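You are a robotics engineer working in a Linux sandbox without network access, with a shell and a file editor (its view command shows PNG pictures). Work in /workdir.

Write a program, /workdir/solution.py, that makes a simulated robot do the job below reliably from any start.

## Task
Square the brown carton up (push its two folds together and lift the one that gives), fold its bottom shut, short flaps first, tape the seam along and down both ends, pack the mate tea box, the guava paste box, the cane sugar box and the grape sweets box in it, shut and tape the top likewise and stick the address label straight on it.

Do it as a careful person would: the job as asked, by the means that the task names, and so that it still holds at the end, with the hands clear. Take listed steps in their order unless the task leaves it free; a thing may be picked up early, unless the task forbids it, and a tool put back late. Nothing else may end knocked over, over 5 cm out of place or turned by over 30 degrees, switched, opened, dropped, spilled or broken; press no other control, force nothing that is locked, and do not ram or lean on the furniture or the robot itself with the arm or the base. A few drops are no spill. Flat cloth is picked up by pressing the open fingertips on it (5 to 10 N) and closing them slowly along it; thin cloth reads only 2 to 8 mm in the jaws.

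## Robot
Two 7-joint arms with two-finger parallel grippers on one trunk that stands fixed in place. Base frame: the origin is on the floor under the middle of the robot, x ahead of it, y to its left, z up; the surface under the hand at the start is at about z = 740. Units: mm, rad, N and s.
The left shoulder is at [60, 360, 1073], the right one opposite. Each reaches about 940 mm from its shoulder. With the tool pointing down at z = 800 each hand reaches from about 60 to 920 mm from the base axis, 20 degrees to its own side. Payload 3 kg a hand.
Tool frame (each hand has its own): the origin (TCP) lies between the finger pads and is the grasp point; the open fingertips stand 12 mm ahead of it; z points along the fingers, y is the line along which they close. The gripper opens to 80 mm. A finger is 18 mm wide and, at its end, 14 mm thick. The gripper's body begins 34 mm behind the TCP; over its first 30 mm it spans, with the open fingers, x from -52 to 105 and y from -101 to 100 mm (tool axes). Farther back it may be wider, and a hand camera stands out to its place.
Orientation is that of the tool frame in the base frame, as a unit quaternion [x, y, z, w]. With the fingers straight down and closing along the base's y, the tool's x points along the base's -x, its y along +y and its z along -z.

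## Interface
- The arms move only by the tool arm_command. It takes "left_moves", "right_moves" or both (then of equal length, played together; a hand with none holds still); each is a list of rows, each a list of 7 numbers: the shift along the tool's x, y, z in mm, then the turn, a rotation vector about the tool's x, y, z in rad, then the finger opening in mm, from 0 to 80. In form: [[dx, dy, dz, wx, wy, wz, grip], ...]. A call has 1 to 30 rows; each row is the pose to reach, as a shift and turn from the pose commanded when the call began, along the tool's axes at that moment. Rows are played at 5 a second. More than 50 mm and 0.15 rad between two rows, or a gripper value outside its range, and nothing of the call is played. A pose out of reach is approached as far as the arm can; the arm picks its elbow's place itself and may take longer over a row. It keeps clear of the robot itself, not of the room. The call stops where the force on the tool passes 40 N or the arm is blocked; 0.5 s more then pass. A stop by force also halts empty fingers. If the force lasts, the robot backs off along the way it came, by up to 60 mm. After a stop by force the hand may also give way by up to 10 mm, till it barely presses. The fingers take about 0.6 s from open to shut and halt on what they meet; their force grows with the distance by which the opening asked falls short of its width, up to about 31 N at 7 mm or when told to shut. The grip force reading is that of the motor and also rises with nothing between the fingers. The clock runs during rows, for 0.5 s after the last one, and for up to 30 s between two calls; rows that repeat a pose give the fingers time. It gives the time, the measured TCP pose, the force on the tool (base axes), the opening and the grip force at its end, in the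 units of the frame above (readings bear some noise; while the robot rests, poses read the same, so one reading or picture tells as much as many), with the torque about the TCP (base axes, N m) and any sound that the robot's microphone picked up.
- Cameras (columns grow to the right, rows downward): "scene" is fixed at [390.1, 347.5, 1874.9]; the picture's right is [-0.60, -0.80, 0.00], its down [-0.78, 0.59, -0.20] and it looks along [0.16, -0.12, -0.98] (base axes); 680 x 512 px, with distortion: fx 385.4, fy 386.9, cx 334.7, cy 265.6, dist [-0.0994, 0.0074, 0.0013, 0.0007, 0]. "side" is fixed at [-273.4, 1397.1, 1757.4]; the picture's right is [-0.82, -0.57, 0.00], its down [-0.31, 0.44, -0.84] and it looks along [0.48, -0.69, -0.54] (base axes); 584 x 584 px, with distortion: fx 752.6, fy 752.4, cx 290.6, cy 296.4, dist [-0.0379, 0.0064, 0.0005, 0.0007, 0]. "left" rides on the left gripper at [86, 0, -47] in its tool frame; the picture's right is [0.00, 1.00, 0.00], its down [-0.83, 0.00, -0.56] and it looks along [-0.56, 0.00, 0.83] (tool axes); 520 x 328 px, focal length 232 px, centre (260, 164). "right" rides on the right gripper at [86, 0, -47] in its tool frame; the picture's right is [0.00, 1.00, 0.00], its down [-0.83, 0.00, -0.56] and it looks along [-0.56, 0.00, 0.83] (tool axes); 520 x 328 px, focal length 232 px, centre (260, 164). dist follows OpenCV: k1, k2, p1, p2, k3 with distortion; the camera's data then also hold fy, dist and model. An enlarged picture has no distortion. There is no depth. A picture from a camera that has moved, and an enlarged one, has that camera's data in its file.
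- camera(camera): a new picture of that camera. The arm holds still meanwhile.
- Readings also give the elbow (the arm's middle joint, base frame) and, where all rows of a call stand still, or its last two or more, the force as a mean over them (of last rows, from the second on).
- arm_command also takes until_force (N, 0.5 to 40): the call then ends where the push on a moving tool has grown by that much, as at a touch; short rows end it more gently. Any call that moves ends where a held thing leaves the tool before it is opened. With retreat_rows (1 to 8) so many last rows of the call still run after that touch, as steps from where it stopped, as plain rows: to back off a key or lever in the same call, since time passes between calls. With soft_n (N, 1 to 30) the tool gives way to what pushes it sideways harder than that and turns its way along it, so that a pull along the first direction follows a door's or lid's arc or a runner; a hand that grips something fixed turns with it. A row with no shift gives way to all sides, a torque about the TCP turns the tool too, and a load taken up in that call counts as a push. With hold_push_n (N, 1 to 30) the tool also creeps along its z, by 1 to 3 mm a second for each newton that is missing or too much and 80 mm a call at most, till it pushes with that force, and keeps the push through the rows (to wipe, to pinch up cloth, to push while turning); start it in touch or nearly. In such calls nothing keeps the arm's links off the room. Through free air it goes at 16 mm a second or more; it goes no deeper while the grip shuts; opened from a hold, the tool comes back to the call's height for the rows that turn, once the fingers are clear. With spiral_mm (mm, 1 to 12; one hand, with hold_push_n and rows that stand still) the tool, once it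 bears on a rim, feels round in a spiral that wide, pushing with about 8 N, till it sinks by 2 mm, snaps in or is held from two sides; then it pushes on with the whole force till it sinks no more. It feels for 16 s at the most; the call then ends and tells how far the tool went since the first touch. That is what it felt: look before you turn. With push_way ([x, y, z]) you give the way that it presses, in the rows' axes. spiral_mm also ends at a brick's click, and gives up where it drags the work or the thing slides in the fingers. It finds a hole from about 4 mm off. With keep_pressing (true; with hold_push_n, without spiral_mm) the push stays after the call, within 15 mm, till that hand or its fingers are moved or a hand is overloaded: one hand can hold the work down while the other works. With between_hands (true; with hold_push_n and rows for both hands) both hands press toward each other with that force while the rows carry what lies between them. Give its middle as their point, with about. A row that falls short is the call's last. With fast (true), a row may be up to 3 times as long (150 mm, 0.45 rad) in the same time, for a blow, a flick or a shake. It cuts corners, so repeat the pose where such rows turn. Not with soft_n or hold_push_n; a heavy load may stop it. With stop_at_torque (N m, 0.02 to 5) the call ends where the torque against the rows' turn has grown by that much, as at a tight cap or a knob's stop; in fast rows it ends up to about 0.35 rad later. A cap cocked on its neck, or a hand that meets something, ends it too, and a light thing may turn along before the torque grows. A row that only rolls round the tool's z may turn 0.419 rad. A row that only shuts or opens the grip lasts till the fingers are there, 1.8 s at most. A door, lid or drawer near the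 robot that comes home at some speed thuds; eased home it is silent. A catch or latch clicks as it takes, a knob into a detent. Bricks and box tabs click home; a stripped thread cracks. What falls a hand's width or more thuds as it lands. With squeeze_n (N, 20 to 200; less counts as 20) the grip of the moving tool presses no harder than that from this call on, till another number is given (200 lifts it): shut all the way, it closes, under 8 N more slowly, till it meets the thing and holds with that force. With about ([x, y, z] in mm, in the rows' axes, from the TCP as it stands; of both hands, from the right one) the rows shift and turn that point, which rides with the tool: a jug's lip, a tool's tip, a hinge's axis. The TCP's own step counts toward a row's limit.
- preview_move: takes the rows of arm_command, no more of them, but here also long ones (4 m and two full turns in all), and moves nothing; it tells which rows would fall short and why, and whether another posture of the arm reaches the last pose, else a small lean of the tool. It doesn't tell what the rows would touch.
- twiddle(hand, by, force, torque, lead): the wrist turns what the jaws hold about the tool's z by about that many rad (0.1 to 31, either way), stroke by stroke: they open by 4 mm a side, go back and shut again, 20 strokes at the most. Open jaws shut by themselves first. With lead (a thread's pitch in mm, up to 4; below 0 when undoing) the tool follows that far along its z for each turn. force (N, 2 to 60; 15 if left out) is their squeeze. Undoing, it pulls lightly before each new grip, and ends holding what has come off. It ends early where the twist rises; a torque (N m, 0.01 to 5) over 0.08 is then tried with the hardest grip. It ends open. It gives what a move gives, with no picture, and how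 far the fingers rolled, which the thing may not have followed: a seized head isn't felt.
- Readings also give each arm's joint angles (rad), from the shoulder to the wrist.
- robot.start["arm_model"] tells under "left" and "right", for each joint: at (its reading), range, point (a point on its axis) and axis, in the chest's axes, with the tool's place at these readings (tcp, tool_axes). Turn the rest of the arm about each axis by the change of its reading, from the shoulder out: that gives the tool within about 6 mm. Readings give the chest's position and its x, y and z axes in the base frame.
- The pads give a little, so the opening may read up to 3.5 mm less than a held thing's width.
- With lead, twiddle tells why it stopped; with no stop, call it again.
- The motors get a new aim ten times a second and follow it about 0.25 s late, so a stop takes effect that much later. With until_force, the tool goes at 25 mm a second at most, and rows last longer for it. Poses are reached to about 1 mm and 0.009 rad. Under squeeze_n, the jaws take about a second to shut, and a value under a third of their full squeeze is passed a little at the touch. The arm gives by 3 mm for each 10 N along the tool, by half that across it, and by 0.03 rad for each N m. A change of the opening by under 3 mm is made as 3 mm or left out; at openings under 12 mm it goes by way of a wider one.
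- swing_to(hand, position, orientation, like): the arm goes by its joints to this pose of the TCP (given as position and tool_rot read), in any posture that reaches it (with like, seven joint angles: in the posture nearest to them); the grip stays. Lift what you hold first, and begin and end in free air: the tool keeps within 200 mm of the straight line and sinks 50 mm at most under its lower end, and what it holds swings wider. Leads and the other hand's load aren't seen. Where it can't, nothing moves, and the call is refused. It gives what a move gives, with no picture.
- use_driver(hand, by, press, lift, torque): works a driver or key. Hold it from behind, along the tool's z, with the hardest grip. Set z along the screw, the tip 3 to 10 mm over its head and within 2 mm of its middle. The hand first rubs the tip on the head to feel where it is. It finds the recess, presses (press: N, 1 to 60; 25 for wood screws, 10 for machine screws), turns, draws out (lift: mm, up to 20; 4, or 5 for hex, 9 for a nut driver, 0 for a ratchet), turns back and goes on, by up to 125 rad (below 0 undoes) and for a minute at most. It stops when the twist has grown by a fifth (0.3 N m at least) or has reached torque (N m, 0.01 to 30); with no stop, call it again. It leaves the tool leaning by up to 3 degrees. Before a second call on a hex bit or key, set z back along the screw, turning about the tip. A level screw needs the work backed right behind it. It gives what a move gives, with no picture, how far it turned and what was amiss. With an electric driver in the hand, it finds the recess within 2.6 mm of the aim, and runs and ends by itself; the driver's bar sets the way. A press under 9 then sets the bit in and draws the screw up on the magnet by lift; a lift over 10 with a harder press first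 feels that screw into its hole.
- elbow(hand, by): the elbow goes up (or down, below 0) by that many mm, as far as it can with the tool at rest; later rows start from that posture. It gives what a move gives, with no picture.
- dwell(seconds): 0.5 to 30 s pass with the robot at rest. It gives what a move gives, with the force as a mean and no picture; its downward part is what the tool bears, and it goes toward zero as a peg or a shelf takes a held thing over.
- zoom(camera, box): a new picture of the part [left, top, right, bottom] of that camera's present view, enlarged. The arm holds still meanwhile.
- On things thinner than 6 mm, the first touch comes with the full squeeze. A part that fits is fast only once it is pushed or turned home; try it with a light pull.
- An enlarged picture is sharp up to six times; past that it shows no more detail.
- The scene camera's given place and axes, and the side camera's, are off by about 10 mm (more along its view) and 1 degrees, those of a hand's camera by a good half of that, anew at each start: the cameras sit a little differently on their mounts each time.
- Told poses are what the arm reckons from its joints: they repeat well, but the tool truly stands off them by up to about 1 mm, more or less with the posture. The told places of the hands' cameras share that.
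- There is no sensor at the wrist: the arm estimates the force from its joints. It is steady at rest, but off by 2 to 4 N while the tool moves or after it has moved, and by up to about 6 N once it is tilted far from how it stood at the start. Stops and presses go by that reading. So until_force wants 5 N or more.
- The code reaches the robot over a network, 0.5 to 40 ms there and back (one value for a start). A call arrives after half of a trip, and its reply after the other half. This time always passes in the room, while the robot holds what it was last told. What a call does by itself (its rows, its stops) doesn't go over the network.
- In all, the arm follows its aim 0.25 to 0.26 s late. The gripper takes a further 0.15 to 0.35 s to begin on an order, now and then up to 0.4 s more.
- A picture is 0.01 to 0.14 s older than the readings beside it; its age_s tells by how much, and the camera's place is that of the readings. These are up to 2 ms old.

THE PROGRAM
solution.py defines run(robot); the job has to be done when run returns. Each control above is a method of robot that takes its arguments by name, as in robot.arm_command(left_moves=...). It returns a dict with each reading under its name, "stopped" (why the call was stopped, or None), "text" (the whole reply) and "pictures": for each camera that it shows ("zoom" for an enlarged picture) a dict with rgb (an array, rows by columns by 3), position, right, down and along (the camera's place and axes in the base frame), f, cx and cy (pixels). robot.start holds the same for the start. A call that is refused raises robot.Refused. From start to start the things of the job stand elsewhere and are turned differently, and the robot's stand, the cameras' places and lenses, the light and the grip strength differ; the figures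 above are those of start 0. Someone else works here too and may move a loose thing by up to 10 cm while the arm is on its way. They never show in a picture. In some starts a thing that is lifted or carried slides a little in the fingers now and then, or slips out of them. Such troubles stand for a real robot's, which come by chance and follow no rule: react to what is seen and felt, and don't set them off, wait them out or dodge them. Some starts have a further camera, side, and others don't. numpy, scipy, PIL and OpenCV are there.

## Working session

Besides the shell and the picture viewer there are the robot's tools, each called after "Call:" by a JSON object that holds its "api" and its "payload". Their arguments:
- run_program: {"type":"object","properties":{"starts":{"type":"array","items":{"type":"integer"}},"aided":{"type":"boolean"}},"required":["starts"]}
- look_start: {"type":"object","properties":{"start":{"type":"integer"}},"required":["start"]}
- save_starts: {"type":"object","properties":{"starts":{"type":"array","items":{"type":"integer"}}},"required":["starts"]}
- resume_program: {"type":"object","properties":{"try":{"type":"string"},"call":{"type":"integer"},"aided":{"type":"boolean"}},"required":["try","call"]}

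Start 0 reads:
clock: 0.0
left_position: [473.9, 367.2, 1035.1]
left_tool_rot: [0.0, 1.0, 0.0, -0.001]
left_contact_force: [0.0, 0.0, 0.0]
left_moment: [0.0, 0.0, 0.0]
left_grip_width: 80.0
left_grip_force: 0.1
left_joint angles: [-0.059, -0.361, 0.042, 2.55, 0.017, 0.955, -0.031]
left_elbow: [26.0, 355.0, 1398.1]
right_position: [662.3, -23.7, 1004.8]
right_tool_rot: [0.0, 1.0, 0.0, 0.0]
right_contact_force: [0.0, 0.0, 0.0]
right_moment: [0.0, 0.0, 0.0]
right_grip_width: 80.0
right_grip_force: 0.0
right_joint angles: [0.443, 0.494, 0.08, 1.55, -0.042, 1.1, 0.534]
right_elbow: [257.9, -258.9, 1311.9]
chest position: [-0.1, 0.1, 1073.2]
chest axes: [[1.0, 0.0, 0.0], [0.0, 1.0, 0.0], [0.0, 0.0, 1.0]]
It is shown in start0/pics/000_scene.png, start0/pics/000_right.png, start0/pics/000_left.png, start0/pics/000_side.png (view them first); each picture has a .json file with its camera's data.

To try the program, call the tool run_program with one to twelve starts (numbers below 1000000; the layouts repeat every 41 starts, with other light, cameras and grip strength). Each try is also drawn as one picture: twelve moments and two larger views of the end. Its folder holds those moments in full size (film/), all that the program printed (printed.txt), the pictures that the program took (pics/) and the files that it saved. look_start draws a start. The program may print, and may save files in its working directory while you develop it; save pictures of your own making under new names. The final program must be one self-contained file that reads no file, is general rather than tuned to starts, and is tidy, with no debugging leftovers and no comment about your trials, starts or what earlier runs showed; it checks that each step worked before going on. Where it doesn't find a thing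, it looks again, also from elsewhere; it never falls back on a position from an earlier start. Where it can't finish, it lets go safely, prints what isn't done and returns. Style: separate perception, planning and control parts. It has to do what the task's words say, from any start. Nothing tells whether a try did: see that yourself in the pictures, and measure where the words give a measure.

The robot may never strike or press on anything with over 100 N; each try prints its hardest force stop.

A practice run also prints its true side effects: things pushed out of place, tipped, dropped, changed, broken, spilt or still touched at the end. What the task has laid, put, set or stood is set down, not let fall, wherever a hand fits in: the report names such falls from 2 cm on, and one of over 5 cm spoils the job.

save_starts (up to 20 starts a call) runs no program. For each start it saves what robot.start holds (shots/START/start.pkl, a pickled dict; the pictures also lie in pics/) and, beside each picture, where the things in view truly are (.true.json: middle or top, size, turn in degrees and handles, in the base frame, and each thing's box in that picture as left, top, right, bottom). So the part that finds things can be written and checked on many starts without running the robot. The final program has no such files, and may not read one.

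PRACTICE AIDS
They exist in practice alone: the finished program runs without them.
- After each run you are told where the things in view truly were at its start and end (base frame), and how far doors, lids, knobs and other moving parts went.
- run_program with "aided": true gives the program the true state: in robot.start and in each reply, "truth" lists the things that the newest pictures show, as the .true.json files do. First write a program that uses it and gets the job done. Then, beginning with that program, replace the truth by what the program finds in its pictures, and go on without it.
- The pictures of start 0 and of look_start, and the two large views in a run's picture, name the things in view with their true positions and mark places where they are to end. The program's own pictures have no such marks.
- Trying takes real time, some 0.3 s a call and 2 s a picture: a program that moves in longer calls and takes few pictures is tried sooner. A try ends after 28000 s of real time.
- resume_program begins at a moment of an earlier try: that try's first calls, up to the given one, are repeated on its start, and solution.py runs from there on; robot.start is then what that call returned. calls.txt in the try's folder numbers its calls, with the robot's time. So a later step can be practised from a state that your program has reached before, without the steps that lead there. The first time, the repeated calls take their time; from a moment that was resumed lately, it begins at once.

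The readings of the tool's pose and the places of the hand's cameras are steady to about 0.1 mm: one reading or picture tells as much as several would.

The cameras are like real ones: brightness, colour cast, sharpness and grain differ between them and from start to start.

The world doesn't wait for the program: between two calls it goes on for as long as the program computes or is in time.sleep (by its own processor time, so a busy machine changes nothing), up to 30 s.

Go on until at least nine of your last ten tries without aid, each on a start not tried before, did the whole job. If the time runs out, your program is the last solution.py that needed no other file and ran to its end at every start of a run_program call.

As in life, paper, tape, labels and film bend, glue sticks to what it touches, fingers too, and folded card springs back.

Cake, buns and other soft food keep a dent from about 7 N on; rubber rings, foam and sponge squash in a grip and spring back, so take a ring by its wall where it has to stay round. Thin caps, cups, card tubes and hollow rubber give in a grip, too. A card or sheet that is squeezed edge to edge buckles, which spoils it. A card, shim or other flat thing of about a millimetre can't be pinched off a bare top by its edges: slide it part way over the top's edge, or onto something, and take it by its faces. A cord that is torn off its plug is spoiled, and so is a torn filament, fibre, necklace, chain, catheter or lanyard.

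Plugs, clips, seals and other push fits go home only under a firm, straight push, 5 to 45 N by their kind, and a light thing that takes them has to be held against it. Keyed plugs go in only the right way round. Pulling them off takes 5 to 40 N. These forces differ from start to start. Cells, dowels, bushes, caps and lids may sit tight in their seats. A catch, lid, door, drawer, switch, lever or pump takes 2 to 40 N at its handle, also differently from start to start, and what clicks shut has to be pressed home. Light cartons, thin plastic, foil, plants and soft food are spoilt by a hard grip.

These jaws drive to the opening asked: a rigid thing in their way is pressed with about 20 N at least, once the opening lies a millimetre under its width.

```bash
cd /workdir; ls -laR . | head -100; nproc; free -g; python3 -V
```

```text
.:
total 16
drwxr-xr-x  4 agent agent 4096 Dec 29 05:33 .
drwxr-xr-x 22 root  root  4096 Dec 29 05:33 ..
drwxr-xr-x  2 agent agent 4096 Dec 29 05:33 pics
drwxr-xr-x  3 agent agent 4096 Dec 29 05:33 start0

./pics:
total 8
drwxr-xr-x 2 agent agent 4096 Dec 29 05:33 .
drwxr-xr-x 4 agent agent 4096 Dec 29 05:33 ..

./start0:
total 12
drwxr-xr-x 3 agent agent 4096 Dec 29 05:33 .
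drwxr-xr-x 4 agent agent 4096 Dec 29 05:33 ..
drwxr-xr-x 2 agent agent 4096 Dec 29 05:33 pics

./start0/pics:
total 1388
drwxr-xr-x 2 agent agent   4096 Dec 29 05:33 .
drwxr-xr-x 3 agent agent   4096 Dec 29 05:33 ..
-rw-r--r-- 1 agent agent    193 Jan  1  1970 000_left.json
-rw-r--r-- 1 agent agent 229430 Jan  1  1970 000_left.png
-rw-r--r-- 1 agent agent    192 Jan  1  1970 000_right.json
-rw-r--r-- 1 agent agent 201611 Jan  1  1970 000_right.png
-rw-r--r-- 1 agent agent    275 Jan  1  1970 000_scene.json
-rw-r--r-- 1 agent agent 492564 Jan  1  1970 000_scene.png
-rw-r--r-- 1 agent agent    276 Jan  1  1970 000_side.json
-rw-r--r-- 1 agent agent 462339 Jan  1  1970 000_side.png
2
               total        used        free      shared  buff/cache   available
Mem:               3           0           3           0           0           3
Swap:              0           0           0
Python 3.13.15
```

View /workdir/start0/pics/000_scene.png

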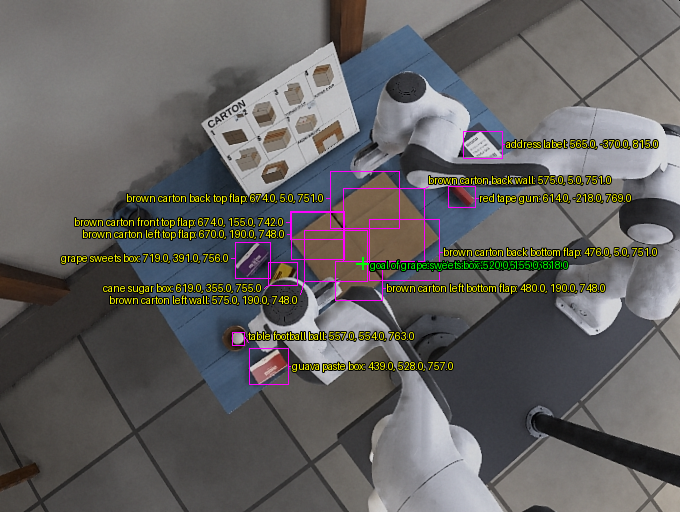

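View /workdir/start0/pics/000_side.png

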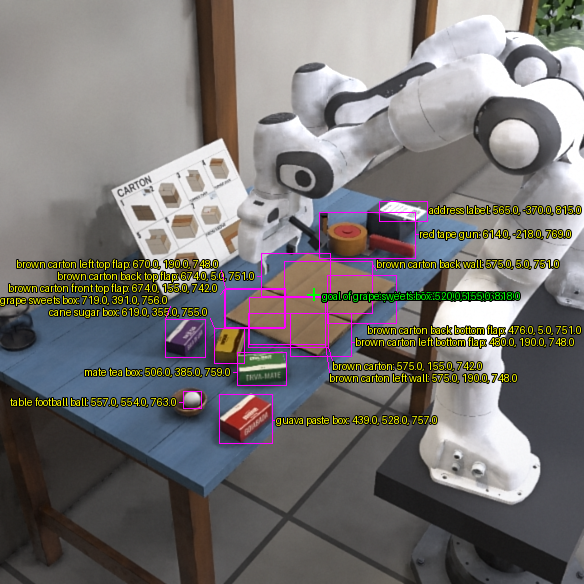

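View /workdir/start0/pics/000_left.png

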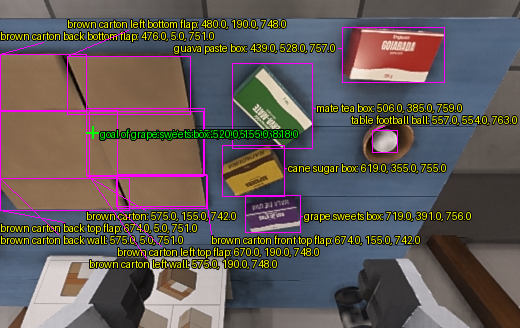

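View /workdir/start0/pics/000_right.png

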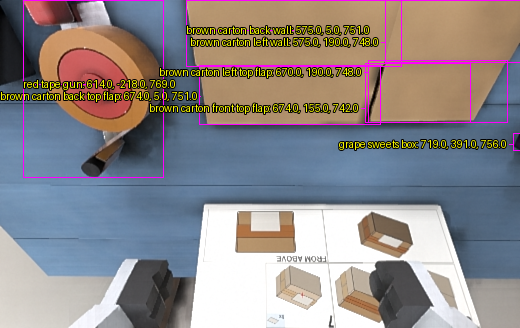

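Call:
{"api": "save_starts", "payload": {"starts": [0,1,2,3,4,5,6,7,8,9,10,11,12,13,14,15,16,17,18,19]}}

```text
shots/0: start.pkl, pics/000_scene.true.json, pics/000_right.true.json, pics/000_left.true.json, pics/000_side.true.json
shots/1: start.pkl, pics/000_scene.true.json, pics/000_right.true.json, pics/000_left.true.json, pics/000_side.true.json
shots/2: start.pkl, pics/000_scene.true.json, pics/000_right.true.json, pics/000_left.true.json, pics/000_side.true.json
shots/3: start.pkl, pics/000_scene.true.json, pics/000_right.true.json, pics/000_left.true.json, pics/000_side.true.json
shots/4: start.pkl, pics/000_scene.true.json, pics/000_right.true.json, pics/000_left.true.json, pics/000_side.true.json
shots/5: start.pkl, pics/000_scene.true.json, pics/000_right.true.json, pics/000_left.true.json, pics/000_side.true.json
shots/6: start.pkl, pics/000_scene.true.json, pics/000_right.true.json, pics/000_left.true.json, pics/000_side.true.json
shots/7: start.pkl, pics/000_scene.true.json, pics/000_right.true.json, pics/000_left.true.json, pics/000_side.true.json
shots/8: start.pkl, pics/000_scene.true.json, pics/000_right.true.json, pics/000_left.true.json, pics/000_side.true.json
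shots/9: start.pkl, pics/000_scene.true.json, pics/000_right.true.json, pics/000_left.true.json, pics/000_side.true.json
shots/10: start.pkl, pics/000_scene.true.json, pics/000_right.true.json, pics/000_left.true.json, pics/000_side.true.json
shots/11: start.pkl, pics/000_scene.true.json, pics/000_right.true.json, pics/000_left.true.json, pics/000_side.true.json
shots/12: start.pkl, pics/000_scene.true.json, pics/000_right.true.json, pics/000_left.true.json, pics/000_side.true.json
shots/13: start.pkl, pics/000_scene.true.json, pics/000_right.true.json, pics/000_left.true.json, pics/000_side.true.json
shots/14: start.pkl, pics/000_scene.true.json, pics/000_right.true.json, pics/000_left.true.json, pics/000_side.true.json
shots/15: start.pkl, pics/000_scene.true.json, pics/000_right.true.json, pics/000_left.true.json, pics/000_side.true.json
shots/16: start.pkl, pics/000_scene.true.json, pics/000_right.true.json, pics/000_left.true.json, pics/000_side.true.json
shots/17: start.pkl, pics/000_scene.true.json, pics/000_right.true.json, pics/000_left.true.json, pics/000_side.true.json
shots/18: start.pkl, pics/000_scene.true.json, pics/000_right.true.json, pics/000_left.true.json, pics/000_side.true.json
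shots/19: start.pkl, pics/000_scene.true.json, pics/000_right.true.json, pics/000_left.true.json, pics/000_side.true.json
```

```bash
cd /workdir; cat start0/pics/*.json; echo; pip list 2>/dev/null
```

```text
{"position": [388.7, 366.7, 1081.6], "right": [-0.0007, 1.0, -0.0009], "down": [0.8278, 0.0011, 0.561], "along": [0.561, -0.0004, -0.8278], "f": 231.8, "cx": 260.0, "cy": 164.0, "age_s": 0.031}{"position": [576.4, -22.8, 1052.3], "right": [-0.0007, 1.0, -0.0011], "down": [0.8264, 0.0012, 0.563], "along": [0.563, -0.0005, -0.8264], "f": 231.8, "cx": 260.0, "cy": 164.0, "age_s": 0.05}{"position": [390.1, 347.5, 1874.9], "right": [-0.6008, -0.7994, 0.0], "down": [-0.7835, 0.5888, -0.1986], "along": [0.1587, -0.1193, -0.9801], "f": 385.4, "cx": 334.7, "cy": 265.6, "fy": 386.9, "dist": [-0.0994, 0.0074, 0.0013, 0.0007, 0], "model": "radial", "age_s": 0.024}{"position": [-273.4, 1397.1, 1757.4], "right": [-0.8228, -0.5683, 0.0], "down": [-0.307, 0.4444, -0.8416], "along": [0.4783, -0.6925, -0.5401], "f": 752.6, "cx": 290.6, "cy": 296.4, "fy": 752.4, "dist": [-0.0379, 0.0064, 0.0005, 0.0007, 0], "model": "radial", "age_s": 0.028}
```

Call:
{"api": "save_starts", "payload": {"starts": [20,21,22,23,24,25,26,27,28,29,30,31,32,33,34,35,36,37,38,39]}}

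```text
shots/20: start.pkl, pics/000_scene.true.json, pics/000_right.true.json, pics/000_left.true.json, pics/000_side.true.json
shots/21: start.pkl, pics/000_scene.true.json, pics/000_right.true.json, pics/000_left.true.json, pics/000_side.true.json
shots/22: start.pkl, pics/000_scene.true.json, pics/000_right.true.json, pics/000_left.true.json, pics/000_side.true.json
shots/23: start.pkl, pics/000_scene.true.json, pics/000_right.true.json, pics/000_left.true.json, pics/000_side.true.json
shots/24: start.pkl, pics/000_scene.true.json, pics/000_right.true.json, pics/000_left.true.json, pics/000_side.true.json
shots/25: start.pkl, pics/000_scene.true.json, pics/000_right.true.json, pics/000_left.true.json, pics/000_side.true.json
shots/26: start.pkl, pics/000_scene.true.json, pics/000_right.true.json, pics/000_left.true.json, pics/000_side.true.json
shots/27: start.pkl, pics/000_scene.true.json, pics/000_right.true.json, pics/000_left.true.json, pics/000_side.true.json
shots/28: start.pkl, pics/000_scene.true.json, pics/000_right.true.json, pics/000_left.true.json, pics/000_side.true.json
shots/29: start.pkl, pics/000_scene.true.json, pics/000_right.true.json, pics/000_left.true.json, pics/000_side.true.json
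shots/30: start.pkl, pics/000_scene.true.json, pics/000_right.true.json, pics/000_left.true.json, pics/000_side.true.json
shots/31: start.pkl, pics/000_scene.true.json, pics/000_right.true.json, pics/000_left.true.json, pics/000_side.true.json
shots/32: start.pkl, pics/000_scene.true.json, pics/000_right.true.json, pics/000_left.true.json, pics/000_side.true.json
shots/33: start.pkl, pics/000_scene.true.json, pics/000_right.true.json, pics/000_left.true.json, pics/000_side.true.json
shots/34: start.pkl, pics/000_scene.true.json, pics/000_right.true.json, pics/000_left.true.json, pics/000_side.true.json
shots/35: start.pkl, pics/000_scene.true.json, pics/000_right.true.json, pics/000_left.true.json, pics/000_side.true.json
shots/36: start.pkl, pics/000_scene.true.json, pics/000_right.true.json, pics/000_left.true.json, pics/000_side.true.json
shots/37: start.pkl, pics/000_scene.true.json, pics/000_right.true.json, pics/000_left.true.json, pics/000_side.true.json
shots/38: start.pkl, pics/000_scene.true.json, pics/000_right.true.json, pics/000_left.true.json, pics/000_side.true.json
shots/39: start.pkl, pics/000_scene.true.json, pics/000_right.true.json, pics/000_left.true.json, pics/000_side.true.json
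```

```bash
cd /workdir; ls shots/0 shots/0/pics; for f in shots/0/pics/*.true.json; do echo $f; cat $f; echo; done; python3 -c "
import pickle
d=pickle.load(open('shots/0/start.pkl','rb'))
for k,v in d.items():
    if k=='pictures':
        for c,p in v.items(): print(c,{a:(b if a!='rgb' else b.shape) for a,b in p.items()})
    else: print(k,':',v)
"; python3 -c "
import numpy,scipy,cv2,PIL;print(numpy.__version__,scipy.__version__,cv2.__version__,PIL.__version__)
import pkgutil;print([m.name for m in pkgutil.iter_modules() if 'site-packages' in str(m.module_finder)])"
```

```text
shots/0:
pics
start.pkl

shots/0/pics:
000_left.json
000_left.png
000_left.true.json
000_right.json
000_right.png
000_right.true.json
000_scene.json
000_scene.png
000_scene.true.json
000_side.json
000_side.png
000_side.true.json
shots/0/pics/000_left.true.json
{"time_s": 0.0, "things": [{"name": "brown carton", "centre": [575.0, 155.0, 742.0], "size": [220.0, 121.0, 4.0], "yaw": -90.0, "tilt": 0, "foot_top_z": [740.0, 743.0], "box": [86, 108, 204, 175]}, {"name": "mate tea box", "centre": [506.0, 385.0, 759.0], "size": [100.0, 56.0, 38.0], "yaw": -136.0, "tilt": 0, "foot_top_z": [740.0, 778.0], "box": [232, 63, 312, 148]}, {"name": "brown carton inside", "top": [520.0, 155.0, 818.0], "size": [208.0, 138.0], "yaw": -90.0}, {"name": "guava paste box", "centre": [439.0, 528.0, 757.0], "size": [95.0, 54.0, 34.0], "yaw": 87.0, "tilt": 0, "foot_top_z": [740.0, 774.0], "box": [342, 27, 444, 82]}, {"name": "cane sugar box", "centre": [619.0, 355.0, 755.0], "size": [90.0, 52.0, 30.0], "yaw": -63.0, "tilt": 0, "foot_top_z": [740.0, 770.0], "box": [222, 145, 284, 196]}, {"name": "grape sweets box", "centre": [719.0, 391.0, 756.0], "size": [95.0, 50.0, 32.0], "yaw": 103.0, "tilt": 0, "foot_top_z": [740.0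, 772.0], "box": [245, 195, 300, 232]}, {"name": "address label", "centre": [565.0, -370.0, 815.0], "size": [76.0, 114.0, 0.0], "yaw": -90.0, "tilt": 0, "foot_top_z": [814.0, 816.0]}, {"name": "brown carton back top flap", "centre": [674.0, 5.0, 751.0], "handles": [[704.0, 5.0, 751.0]], "moves": "turns", "axis": [0.0, 1.0, 0.0], "pivot": [636.0, 5.0, 751.0], "now": 0.0, "shut_open": [90.0, 0.0], "box": [0, 178, 129, 210]}, {"name": "brown carton back wall", "centre": [575.0, 5.0, 751.0], "moves": "turns", "axis": [-1.0, 0.0, 0.0], "pivot": [575.0, -105.0, 749.0], "now": 178.0, "shut_open": [90.0, 0.0], "box": [0, 110, 117, 178]}, {"name": "red tape gun", "centre": [614.0, -218.0, 769.0], "size": [307.0, 125.0, 58.0], "yaw": 5.0, "tilt": 0, "foot_top_z": [740.0, 798.0], "handles": [[522.0, -243.0, 769.0]]}, {"name": "brown carton back bottom flap", "centre": [476.0, 5.0, 751.0], "handles": [[446.0, -31.0, 751.0]], "moves": "turns", "axis": [0.0, -1.0, 0.0], "pivot": [514.0, 5.0, 751.0], "now": 0.0, "shut_open": [90.0, 0.0], "box": [0, 54, 86, 111]}, {"name": "brown carton front top flap", "centre": [674.0, 155.0, 742.0], "handles": [[704.0, 155.0, 742.0]], "moves": "turns", "axis": [0.0, -1.0, 0.0], "pivot": [636.0, 155.0, 742.0], "now": 0.0, "shut_open": [90.0, 0.0], "box": [116, 175, 207, 206]}, {"name": "brown carton left top flap", "centre": [670.0, 190.0, 748.0], "handles": [[700.0, 190.0, 748.0]], "moves": "turns", "axis": [0.0, 1.0, -0.03], "pivot": [632.0, 190.0, 748.0], "now": 0.0, "shut_open": [90.0, 0.0], "box": [117, 174, 206, 208]}, {"name": "brown carton left bottom flap", "centre": [480.0, 190.0, 748.0], "handles": [[450.0, 166.0, 749.0]], "moves": "turns", "axis": [0.0, -1.0, 0.03], "pivot": [518.0, 190.0, 748.0], "now": 0.0, "shut_open": [90.0, 0.0], "box":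 [67, 56, 190, 114]}, {"name": "table football ball", "centre": [557.0, 554.0, 763.0], "size": [33.0, 33.0, 34.0], "yaw": -176.0, "tilt": 45, "foot_top_z": [734.0, 792.0], "box": [372, 130, 397, 152]}, {"name": "brown carton left wall", "centre": [575.0, 190.0, 748.0], "moves": "turns", "axis": [-1.0, 0.0, 0.0], "pivot": [575.0, 115.0, 749.0], "now": 2.0, "shut_open": [90.0, 0.0], "box": [89, 111, 203, 176]}]}
shots/0/pics/000_right.true.json
{"time_s": 0.0, "things": [{"name": "brown carton", "centre": [575.0, 155.0, 742.0], "size": [220.0, 121.0, 4.0], "yaw": -90.0, "tilt": 0, "foot_top_z": [740.0, 743.0]}, {"name": "mate tea box", "centre": [506.0, 385.0, 759.0], "size": [100.0, 56.0, 38.0], "yaw": -136.0, "tilt": 0, "foot_top_z": [740.0, 778.0]}, {"name": "brown carton inside", "top": [520.0, 155.0, 818.0], "size": [208.0, 138.0], "yaw": -90.0}, {"name": "guava paste box", "centre": [439.0, 528.0, 757.0], "size": [95.0, 54.0, 34.0], "yaw": 87.0, "tilt": 0, "foot_top_z": [740.0, 774.0]}, {"name": "cane sugar box", "centre": [619.0, 355.0, 755.0], "size": [90.0, 52.0, 30.0], "yaw": -63.0, "tilt": 0, "foot_top_z": [740.0, 770.0]}, {"name": "grape sweets box", "centre": [719.0, 391.0, 756.0], "size": [95.0, 50.0, 32.0], "yaw": 103.0, "tilt": 0, "foot_top_z": [740.0, 772.0], "box": [513, 133, 520, 150]}, {"name": "address label", "centre": [565.0, -370.0, 815.0], "size": [76.0, 114.0, 0.0], "yaw": -90.0, "tilt": 0, "foot_top_z": [814.0, 816.0]}, {"name": "brown carton back top flap", "centre": [674.0, 5.0, 751.0], "handles": [[704.0, 5.0, 751.0]], "moves": "turns", "axis": [0.0, 1.0, 0.0], "pivot": [636.0, 5.0, 751.0], "now": 0.0, "shut_open": [90.0, 0.0], "box": [199, 65, 380, 124]}, {"name": "brown carton back wall", "centre": [575.0, 5.0, 751.0], "moves": "turns", "axis":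 [-1.0, 0.0, 0.0], "pivot": [575.0, -105.0, 749.0], "now": 178.0, "shut_open": [90.0, 0.0], "box": [186, 0, 401, 66]}, {"name": "red tape gun", "centre": [614.0, -218.0, 769.0], "size": [307.0, 125.0, 58.0], "yaw": 5.0, "tilt": 0, "foot_top_z": [740.0, 798.0], "handles": [[522.0, -243.0, 769.0]], "box": [23, 0, 163, 177]}, {"name": "brown carton back bottom flap", "centre": [476.0, 5.0, 751.0], "handles": [[446.0, -31.0, 751.0]], "moves": "turns", "axis": [0.0, -1.0, 0.0], "pivot": [514.0, 5.0, 751.0], "now": 0.0, "shut_open": [90.0, 0.0]}, {"name": "brown carton front top flap", "centre": [674.0, 155.0, 742.0], "handles": [[704.0, 155.0, 742.0]], "moves": "turns", "axis": [0.0, -1.0, 0.0], "pivot": [636.0, 155.0, 742.0], "now": 0.0, "shut_open": [90.0, 0.0], "box": [365, 63, 470, 122]}, {"name": "brown carton left top flap", "centre": [670.0, 190.0, 748.0], "handles": [[700.0, 190.0, 748.0]], "moves": "turns", "axis": [0.0, 1.0, -0.03], "pivot": [632.0, 190.0, 748.0], "now": 0.0, "shut_open": [90.0, 0.0], "box": [368, 60, 507, 122]}, {"name": "brown carton left bottom flap", "centre": [480.0, 190.0, 748.0], "handles": [[450.0, 166.0, 749.0]], "moves": "turns", "axis": [0.0, -1.0, 0.03], "pivot": [518.0, 190.0, 748.0], "now": 0.0, "shut_open": [90.0, 0.0]}, {"name": "table football ball", "centre": [557.0, 554.0, 763.0], "size": [33.0, 33.0, 34.0], "yaw": -176.0, "tilt": 45, "foot_top_z": [734.0, 792.0]}, {"name": "brown carton left wall", "centre": [575.0, 190.0, 748.0], "moves": "turns", "axis": [-1.0, 0.0, 0.0], "pivot": [575.0, 115.0, 749.0], "now": 2.0, "shut_open": [90.0, 0.0], "box": [385, 0, 520, 62]}]}
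shots/0/pics/000_scene.true.json
{"time_s": 0.0, "things": [{"name": "brown carton", "centre": [575.0, 155.0, 742.0], "size": [220.0, 121.0, 4.0], "yaw": -90.0, "tilt": 0, "foot_top_z": [740.0, 743.0]}, {"name": "mate tea box", "centre": [506.0, 385.0, 759.0], "size": [100.0, 56.0, 38.0], "yaw": -136.0, "tilt": 0, "foot_top_z": [740.0, 778.0]}, {"name": "brown carton inside", "top": [520.0, 155.0, 818.0], "size": [208.0, 138.0], "yaw": -90.0}, {"name": "guava paste box", "centre": [439.0, 528.0, 757.0], "size": [95.0, 54.0, 34.0], "yaw": 87.0, "tilt": 0, "foot_top_z": [740.0, 774.0], "box": [249, 348, 288, 384]}, {"name": "cane sugar box", "centre": [619.0, 355.0, 755.0], "size": [90.0, 52.0, 30.0], "yaw": -63.0, "tilt": 0, "foot_top_z": [740.0, 770.0], "box": [268, 262, 297, 285]}, {"name": "grape sweets box", "centre": [719.0, 391.0, 756.0], "size": [95.0, 50.0, 32.0], "yaw": 103.0, "tilt": 0, "foot_top_z": [740.0, 772.0], "box": [235, 242, 270, 278]}, {"name": "address label", "centre": [565.0, -370.0, 815.0], "size": [76.0, 114.0, 0.0], "yaw": -90.0, "tilt": 0, "foot_top_z": [814.0, 816.0], "box": [463, 131, 502, 158]}, {"name": "brown carton back top flap", "centre": [674.0, 5.0, 751.0], "handles": [[704.0, 5.0, 751.0]], "moves": "turns", "axis": [0.0, 1.0, 0.0], "pivot": [636.0, 5.0, 751.0], "now": 0.0, "shut_open": [90.0, 0.0], "box": [330, 171, 399, 228]}, {"name": "brown carton back wall", "centre": [575.0, 5.0, 751.0], "moves": "turns", "axis": [-1.0, 0.0, 0.0], "pivot": [575.0, -105.0, 749.0], "now": 178.0, "shut_open": [90.0, 0.0], "box": [343, 188, 424, 261]}, {"name": "red tape gun", "centre": [614.0, -218.0, 769.0], "size": [307.0, 125.0, 58.0], "yaw": 5.0, "tilt": 0, "foot_top_z": [740.0, 798.0], "handles": [[522.0, -243.0, 769.0]], "box": [448, 186, 475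, 207]}, {"name": "brown carton back bottom flap", "centre": [476.0, 5.0, 751.0], "handles": [[446.0, -31.0, 751.0]], "moves": "turns", "axis": [0.0, -1.0, 0.0], "pivot": [514.0, 5.0, 751.0], "now": 0.0, "shut_open": [90.0, 0.0], "box": [369, 219, 439, 280]}, {"name": "brown carton front top flap", "centre": [674.0, 155.0, 742.0], "handles": [[704.0, 155.0, 742.0]], "moves": "turns", "axis": [0.0, -1.0, 0.0], "pivot": [636.0, 155.0, 742.0], "now": 0.0, "shut_open": [90.0, 0.0], "box": [290, 211, 344, 239]}, {"name": "brown carton left top flap", "centre": [670.0, 190.0, 748.0], "handles": [[700.0, 190.0, 748.0]], "moves": "turns", "axis": [0.0, 1.0, -0.03], "pivot": [632.0, 190.0, 748.0], "now": 0.0, "shut_open": [90.0, 0.0], "box": [291, 212, 344, 259]}, {"name": "brown carton left bottom flap", "centre": [480.0, 190.0, 748.0], "handles": [[450.0, 166.0, 749.0]], "moves": "turns", "axis": [0.0, -1.0, 0.03], "pivot": [518.0, 190.0, 748.0], "now": 0.0, "shut_open": [90.0, 0.0], "box": [335, 261, 382, 300]}, {"name": "table football ball", "centre": [557.0, 554.0, 763.0], "size": [33.0, 33.0, 34.0], "yaw": -176.0, "tilt": 45, "foot_top_z": [734.0, 792.0], "box": [232, 332, 244, 345]}, {"name": "brown carton left wall", "centre": [575.0, 190.0, 748.0], "moves": "turns", "axis": [-1.0, 0.0, 0.0], "pivot": [575.0, 115.0, 749.0], "now": 2.0, "shut_open": [90.0, 0.0], "box": [304, 230, 367, 281]}]}
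shots/0/pics/000_side.true.json
{"time_s": 0.0, "things": [{"name": "brown carton", "centre": [575.0, 155.0, 742.0], "size": [220.0, 121.0, 4.0], "yaw": -90.0, "tilt": 0, "foot_top_z": [740.0, 743.0], "box": [248, 313, 328, 347]}, {"name": "mate tea box", "centre": [506.0, 385.0, 759.0], "size": [100.0, 56.0, 38.0], "yaw": -136.0, "tilt": 0, "foot_top_z": [740.0, 778.0], "box": [237, 352, 286, 385]}, {"name": "brown carton inside", "top": [520.0, 155.0, 818.0], "size": [208.0, 138.0], "yaw": -90.0}, {"name": "guava paste box", "centre": [439.0, 528.0, 757.0], "size": [95.0, 54.0, 34.0], "yaw": 87.0, "tilt": 0, "foot_top_z": [740.0, 774.0], "box": [219, 394, 272, 443]}, {"name": "cane sugar box", "centre": [619.0, 355.0, 755.0], "size": [90.0, 52.0, 30.0], "yaw": -63.0, "tilt": 0, "foot_top_z": [740.0, 770.0], "box": [214, 328, 244, 363]}, {"name": "grape sweets box", "centre": [719.0, 391.0, 756.0], "size": [95.0, 50.0, 32.0], "yaw": 103.0, "tilt": 0, "foot_top_z": [740.0, 772.0], "box": [165, 319, 205, 357]}, {"name": "address label", "centre": [565.0, -370.0, 815.0], "size": [76.0, 114.0, 0.0], "yaw": -90.0, "tilt": 0, "foot_top_z": [814.0, 816.0], "box": [379, 201, 427, 221]}, {"name": "brown carton back top flap", "centre": [674.0, 5.0, 751.0], "handles": [[704.0, 5.0, 751.0]], "moves": "turns", "axis": [0.0, 1.0, 0.0], "pivot": [636.0, 5.0, 751.0], "now": 0.0, "shut_open": [90.0, 0.0], "box": [261, 253, 330, 296]}, {"name": "brown carton back wall", "centre": [575.0, 5.0, 751.0], "moves": "turns", "axis": [-1.0, 0.0, 0.0], "pivot": [575.0, -105.0, 749.0], "now": 178.0, "shut_open": [90.0, 0.0], "box": [284, 261, 372, 313]}, {"name": "red tape gun", "centre": [614.0, -218.0, 769.0], "size": [307.0, 125.0, 58.0], "yaw": 5.0, "tilt": 0, "foot_top_z": [740.0, 798.0], "handles":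 [[522.0, -243.0, 769.0]], "box": [319, 212, 415, 258]}, {"name": "brown carton back bottom flap", "centre": [476.0, 5.0, 751.0], "handles": [[446.0, -31.0, 751.0]], "moves": "turns", "axis": [0.0, -1.0, 0.0], "pivot": [514.0, 5.0, 751.0], "now": 0.0, "shut_open": [90.0, 0.0], "box": [327, 275, 396, 323]}, {"name": "brown carton front top flap", "centre": [674.0, 155.0, 742.0], "handles": [[704.0, 155.0, 742.0]], "moves": "turns", "axis": [0.0, -1.0, 0.0], "pivot": [636.0, 155.0, 742.0], "now": 0.0, "shut_open": [90.0, 0.0], "box": [224, 289, 284, 328]}, {"name": "brown carton left top flap", "centre": [670.0, 190.0, 748.0], "handles": [[700.0, 190.0, 748.0]], "moves": "turns", "axis": [0.0, 1.0, -0.03], "pivot": [632.0, 190.0, 748.0], "now": 0.0, "shut_open": [90.0, 0.0], "box": [225, 288, 285, 327]}, {"name": "brown carton left bottom flap", "centre": [480.0, 190.0, 748.0], "handles": [[450.0, 166.0, 749.0]], "moves": "turns", "axis": [0.0, -1.0, 0.03], "pivot": [518.0, 190.0, 748.0], "now": 0.0, "shut_open": [90.0, 0.0], "box": [290, 313, 351, 356]}, {"name": "table football ball", "centre": [557.0, 554.0, 763.0], "size": [33.0, 33.0, 34.0], "yaw": -176.0, "tilt": 45, "foot_top_z": [734.0, 792.0], "box": [183, 391, 201, 408]}, {"name": "brown carton left wall", "centre": [575.0, 190.0, 748.0], "moves": "turns", "axis": [-1.0, 0.0, 0.0], "pivot": [575.0, 115.0, 749.0], "now": 2.0, "shut_open": [90.0, 0.0], "box": [249, 297, 325, 344]}]}
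stopped : None
text : clock: 0.0
left_position: [473.9, 367.2, 1035.1]
left_tool_rot: [0.0, 1.0, 0.0, -0.001]
left_contact_force: [0.0, 0.0, 0.0]
left_moment: [0.0, 0.0, 0.0]
left_grip_width: 80.0
left_grip_force: 0.1
left_joint angles: [-0.059, -0.361, 0.042, 2.55, 0.017, 0.955, -0.031]
left_elbow: [26.0, 355.0, 1398.1]
right_position: [662.3, -23.7, 1004.8]
right_tool_rot: [0.0, 1.0, 0.0, 0.0]
right_contact_force: [0.0, 0.0, 0.0]
right_moment: [0.0, 0.0, 0.0]
right_grip_width: 80.0
right_grip_force: 0.0
right_joint angles: [0.443, 0.494, 0.08, 1.55, -0.042, 1.1, 0.534]
right_elbow: [257.9, -258.9, 1311.9]
chest position: [-0.1, 0.1, 1073.2]
chest axes: [[1.0, 0.0, 0.0], [0.0, 1.0, 0.0], [0.0, 0.0, 1.0]]
clock : 0.0
left_position : [473.9, 367.2, 1035.1]
left_tool_rot : [0.0, 1.0, 0.0, -0.001]
left_contact_force : [0.0, 0.0, 0.0]
left_moment : [0.0, 0.0, 0.0]
left_grip_width : 80.0
left_grip_force : 0.1
left_joint angles : [-0.059, -0.361, 0.042, 2.55, 0.017, 0.955, -0.031]
left_elbow : [26.0, 355.0, 1398.1]
right_position : [662.3, -23.7, 1004.8]
right_tool_rot : [0.0, 1.0, 0.0, 0.0]
right_contact_force : [0.0, 0.0, 0.0]
right_moment : [0.0, 0.0, 0.0]
right_grip_width : 80.0
right_grip_force : 0.0
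right_joint angles : [0.443, 0.494, 0.08, 1.55, -0.042, 1.1, 0.534]
right_elbow : [257.9, -258.9, 1311.9]
chest position : [-0.1, 0.1, 1073.2]
chest axes : [[1.0, 0.0, 0.0], [0.0, 1.0, 0.0], [0.0, 0.0, 1.0]]
scene {'position': array([ 390.1,  347.5, 1874.9]), 'right': array([-0.6008, -0.7994,  0.    ]), 'down': array([-0.7835,  0.5888, -0.1986]), 'along': array([ 0.1587, -0.1193, -0.9801]), 'f': 385.4, 'cx': 334.7, 'cy': 265.6, 'fy': 386.9, 'dist': array([-0.0994,  0.0074,  0.0013,  0.0007,  0.    ]), 'model': 'radial', 'age_s': 0.024, 'rgb': (512, 680, 3)}
right {'position': array([ 576.4,  -22.8, 1052.3]), 'right': array([-7.0e-04,  1.0e+00, -1.1e-03]), 'down': array([0.8264, 0.0012, 0.563 ]), 'along': array([ 5.630e-01, -5.000e-04, -8.264e-01]), 'f': 231.8, 'cx': 260.0, 'cy': 164.0, 'age_s': 0.05, 'rgb': (328, 520, 3)}
left {'position': array([ 388.7,  366.7, 1081.6]), 'right': array([-7.e-04,  1.e+00, -9.e-04]), 'down': array([0.8278, 0.0011, 0.561 ]), 'along': array([ 5.610e-01, -4.000e-04, -8.278e-01]), 'f': 231.8, 'cx': 260.0, 'cy': 164.0, 'age_s': 0.031, 'rgb': (328, 520, 3)}
side {'position': array([-273.4, 1397.1, 1757.4]), 'right': array([-0.8228, -0.5683,  0.    ]), 'down': array([-0.307 ,  0.4444, -0.8416]), 'along': array([ 0.4783, -0.6925, -0.5401]), 'f': 752.6, 'cx': 290.6, 'cy': 296.4, 'fy': 752.4, 'dist': array([-0.0379,  0.0064,  0.0005,  0.0007,  0.    ]), 'model': 'radial', 'age_s': 0.028, 'rgb': (584, 584, 3)}
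arm_model : {'left': {'at': [-0.05952, -0.36059, 0.04136, 2.5494, 0.01745, 0.95452, -0.03054], 'range': [[-2.86234, 2.86234], [-1.72788, 1.72788], [-2.86234, 2.86234], [0.10472, 3.03687], [-2.86234, 2.86234], [-0.57596, 3.12414], [-3.64774, 2.07694]], 'point': [[60.0, 360.0, 0.0], [60.0, 360.0, 0.0], [-51.3, 353.4, 295.7], [25.9, 354.6, 324.8], [386.5, 364.4, 169.4], [386.5, 364.4, 169.4], [474.2, 367.1, 62.2]], 'axis': [[0.0, 0.0, -1.0], [-0.0595, 0.9982, 0.0], [0.3523, 0.021, -0.9357], [-0.0209, 0.9997, 0.0146], [-0.8145, -0.0255, 0.5796], [-0.031, 0.9995, 0.0004], [0.002, -0.0003, 1.0]], 'slides': [False, False, False, False, False, False, False], 'tcp': [474.0, 367.2, -37.8], 'tool_axes': [[-1.0, -0.0004, 0.002], [-0.0004, 1.0, 0.0003], [-0.002, 0.0003, -1.0]]}, 'right': {'at': [0.44314, 0.49375, 0.08081, 1.54915, -0.04276, 1.10008, 0.53337], 'range': [[-2.86234, 2.86234], [-1.72788, 1.72788], [-2.86234, 2.86234], [0.10472, 3.03687], [-2.86234, 2.86234], [-0.57596, 3.12414], [-3.64774, 2.07694]], 'point': [[60.0, -360.0, 0.0], [60.0, -360.0, 0.0], [195.3, -295.8, 278.3], [257.8, -258.7, 239.3], [586.5, -68.6, 138.7], [586.5, -68.6, 138.7], [662.2, -23.8, 31.8]], 'axis': [[0.0, 0.0, 1.0], [-0.4288, 0.9034, 0.0], [0.4281, 0.2032, 0.8806], [-0.4916, 0.87, 0.0383], [0.7674, 0.4536, -0.4532], [-0.5088, 0.8609, 0.0002], [0.0001, 0.0003, -1.0]], 'slides': [False, False, False, False, False, False, False], 'tcp': [662.3, -23.7, -68.2], 'tool_axes': [[-1.0, -0.0003, -0.0001], [-0.0003, 1.0, 0.0003], [0.0001, 0.0003, -1.0]]}}
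2.3.5 1.16.1 4.12.0 12.3.0
['OpenGL', 'PIL', 'absl', 'etils', 'fsspec', 'glfw', 'importlib_resources', 'mujoco', 'numpy', 'scipy', 'typing_extensions', 'zipp']
```

Call:
{"api": "save_starts", "payload": {"starts": [40,41,42,82,83]}}

```text
shots/40: start.pkl, pics/000_scene.true.json, pics/000_right.true.json, pics/000_left.true.json, pics/000_side.true.json
shots/41: start.pkl, pics/000_scene.true.json, pics/000_right.true.json, pics/000_left.true.json, pics/000_side.true.json
shots/42: start.pkl, pics/000_scene.true.json, pics/000_right.true.json, pics/000_left.true.json, pics/000_side.true.json
shots/82: start.pkl, pics/000_scene.true.json, pics/000_right.true.json, pics/000_left.true.json, pics/000_side.true.json
shots/83: start.pkl, pics/000_scene.true.json, pics/000_right.true.json, pics/000_left.true.json, pics/000_side.true.json
```

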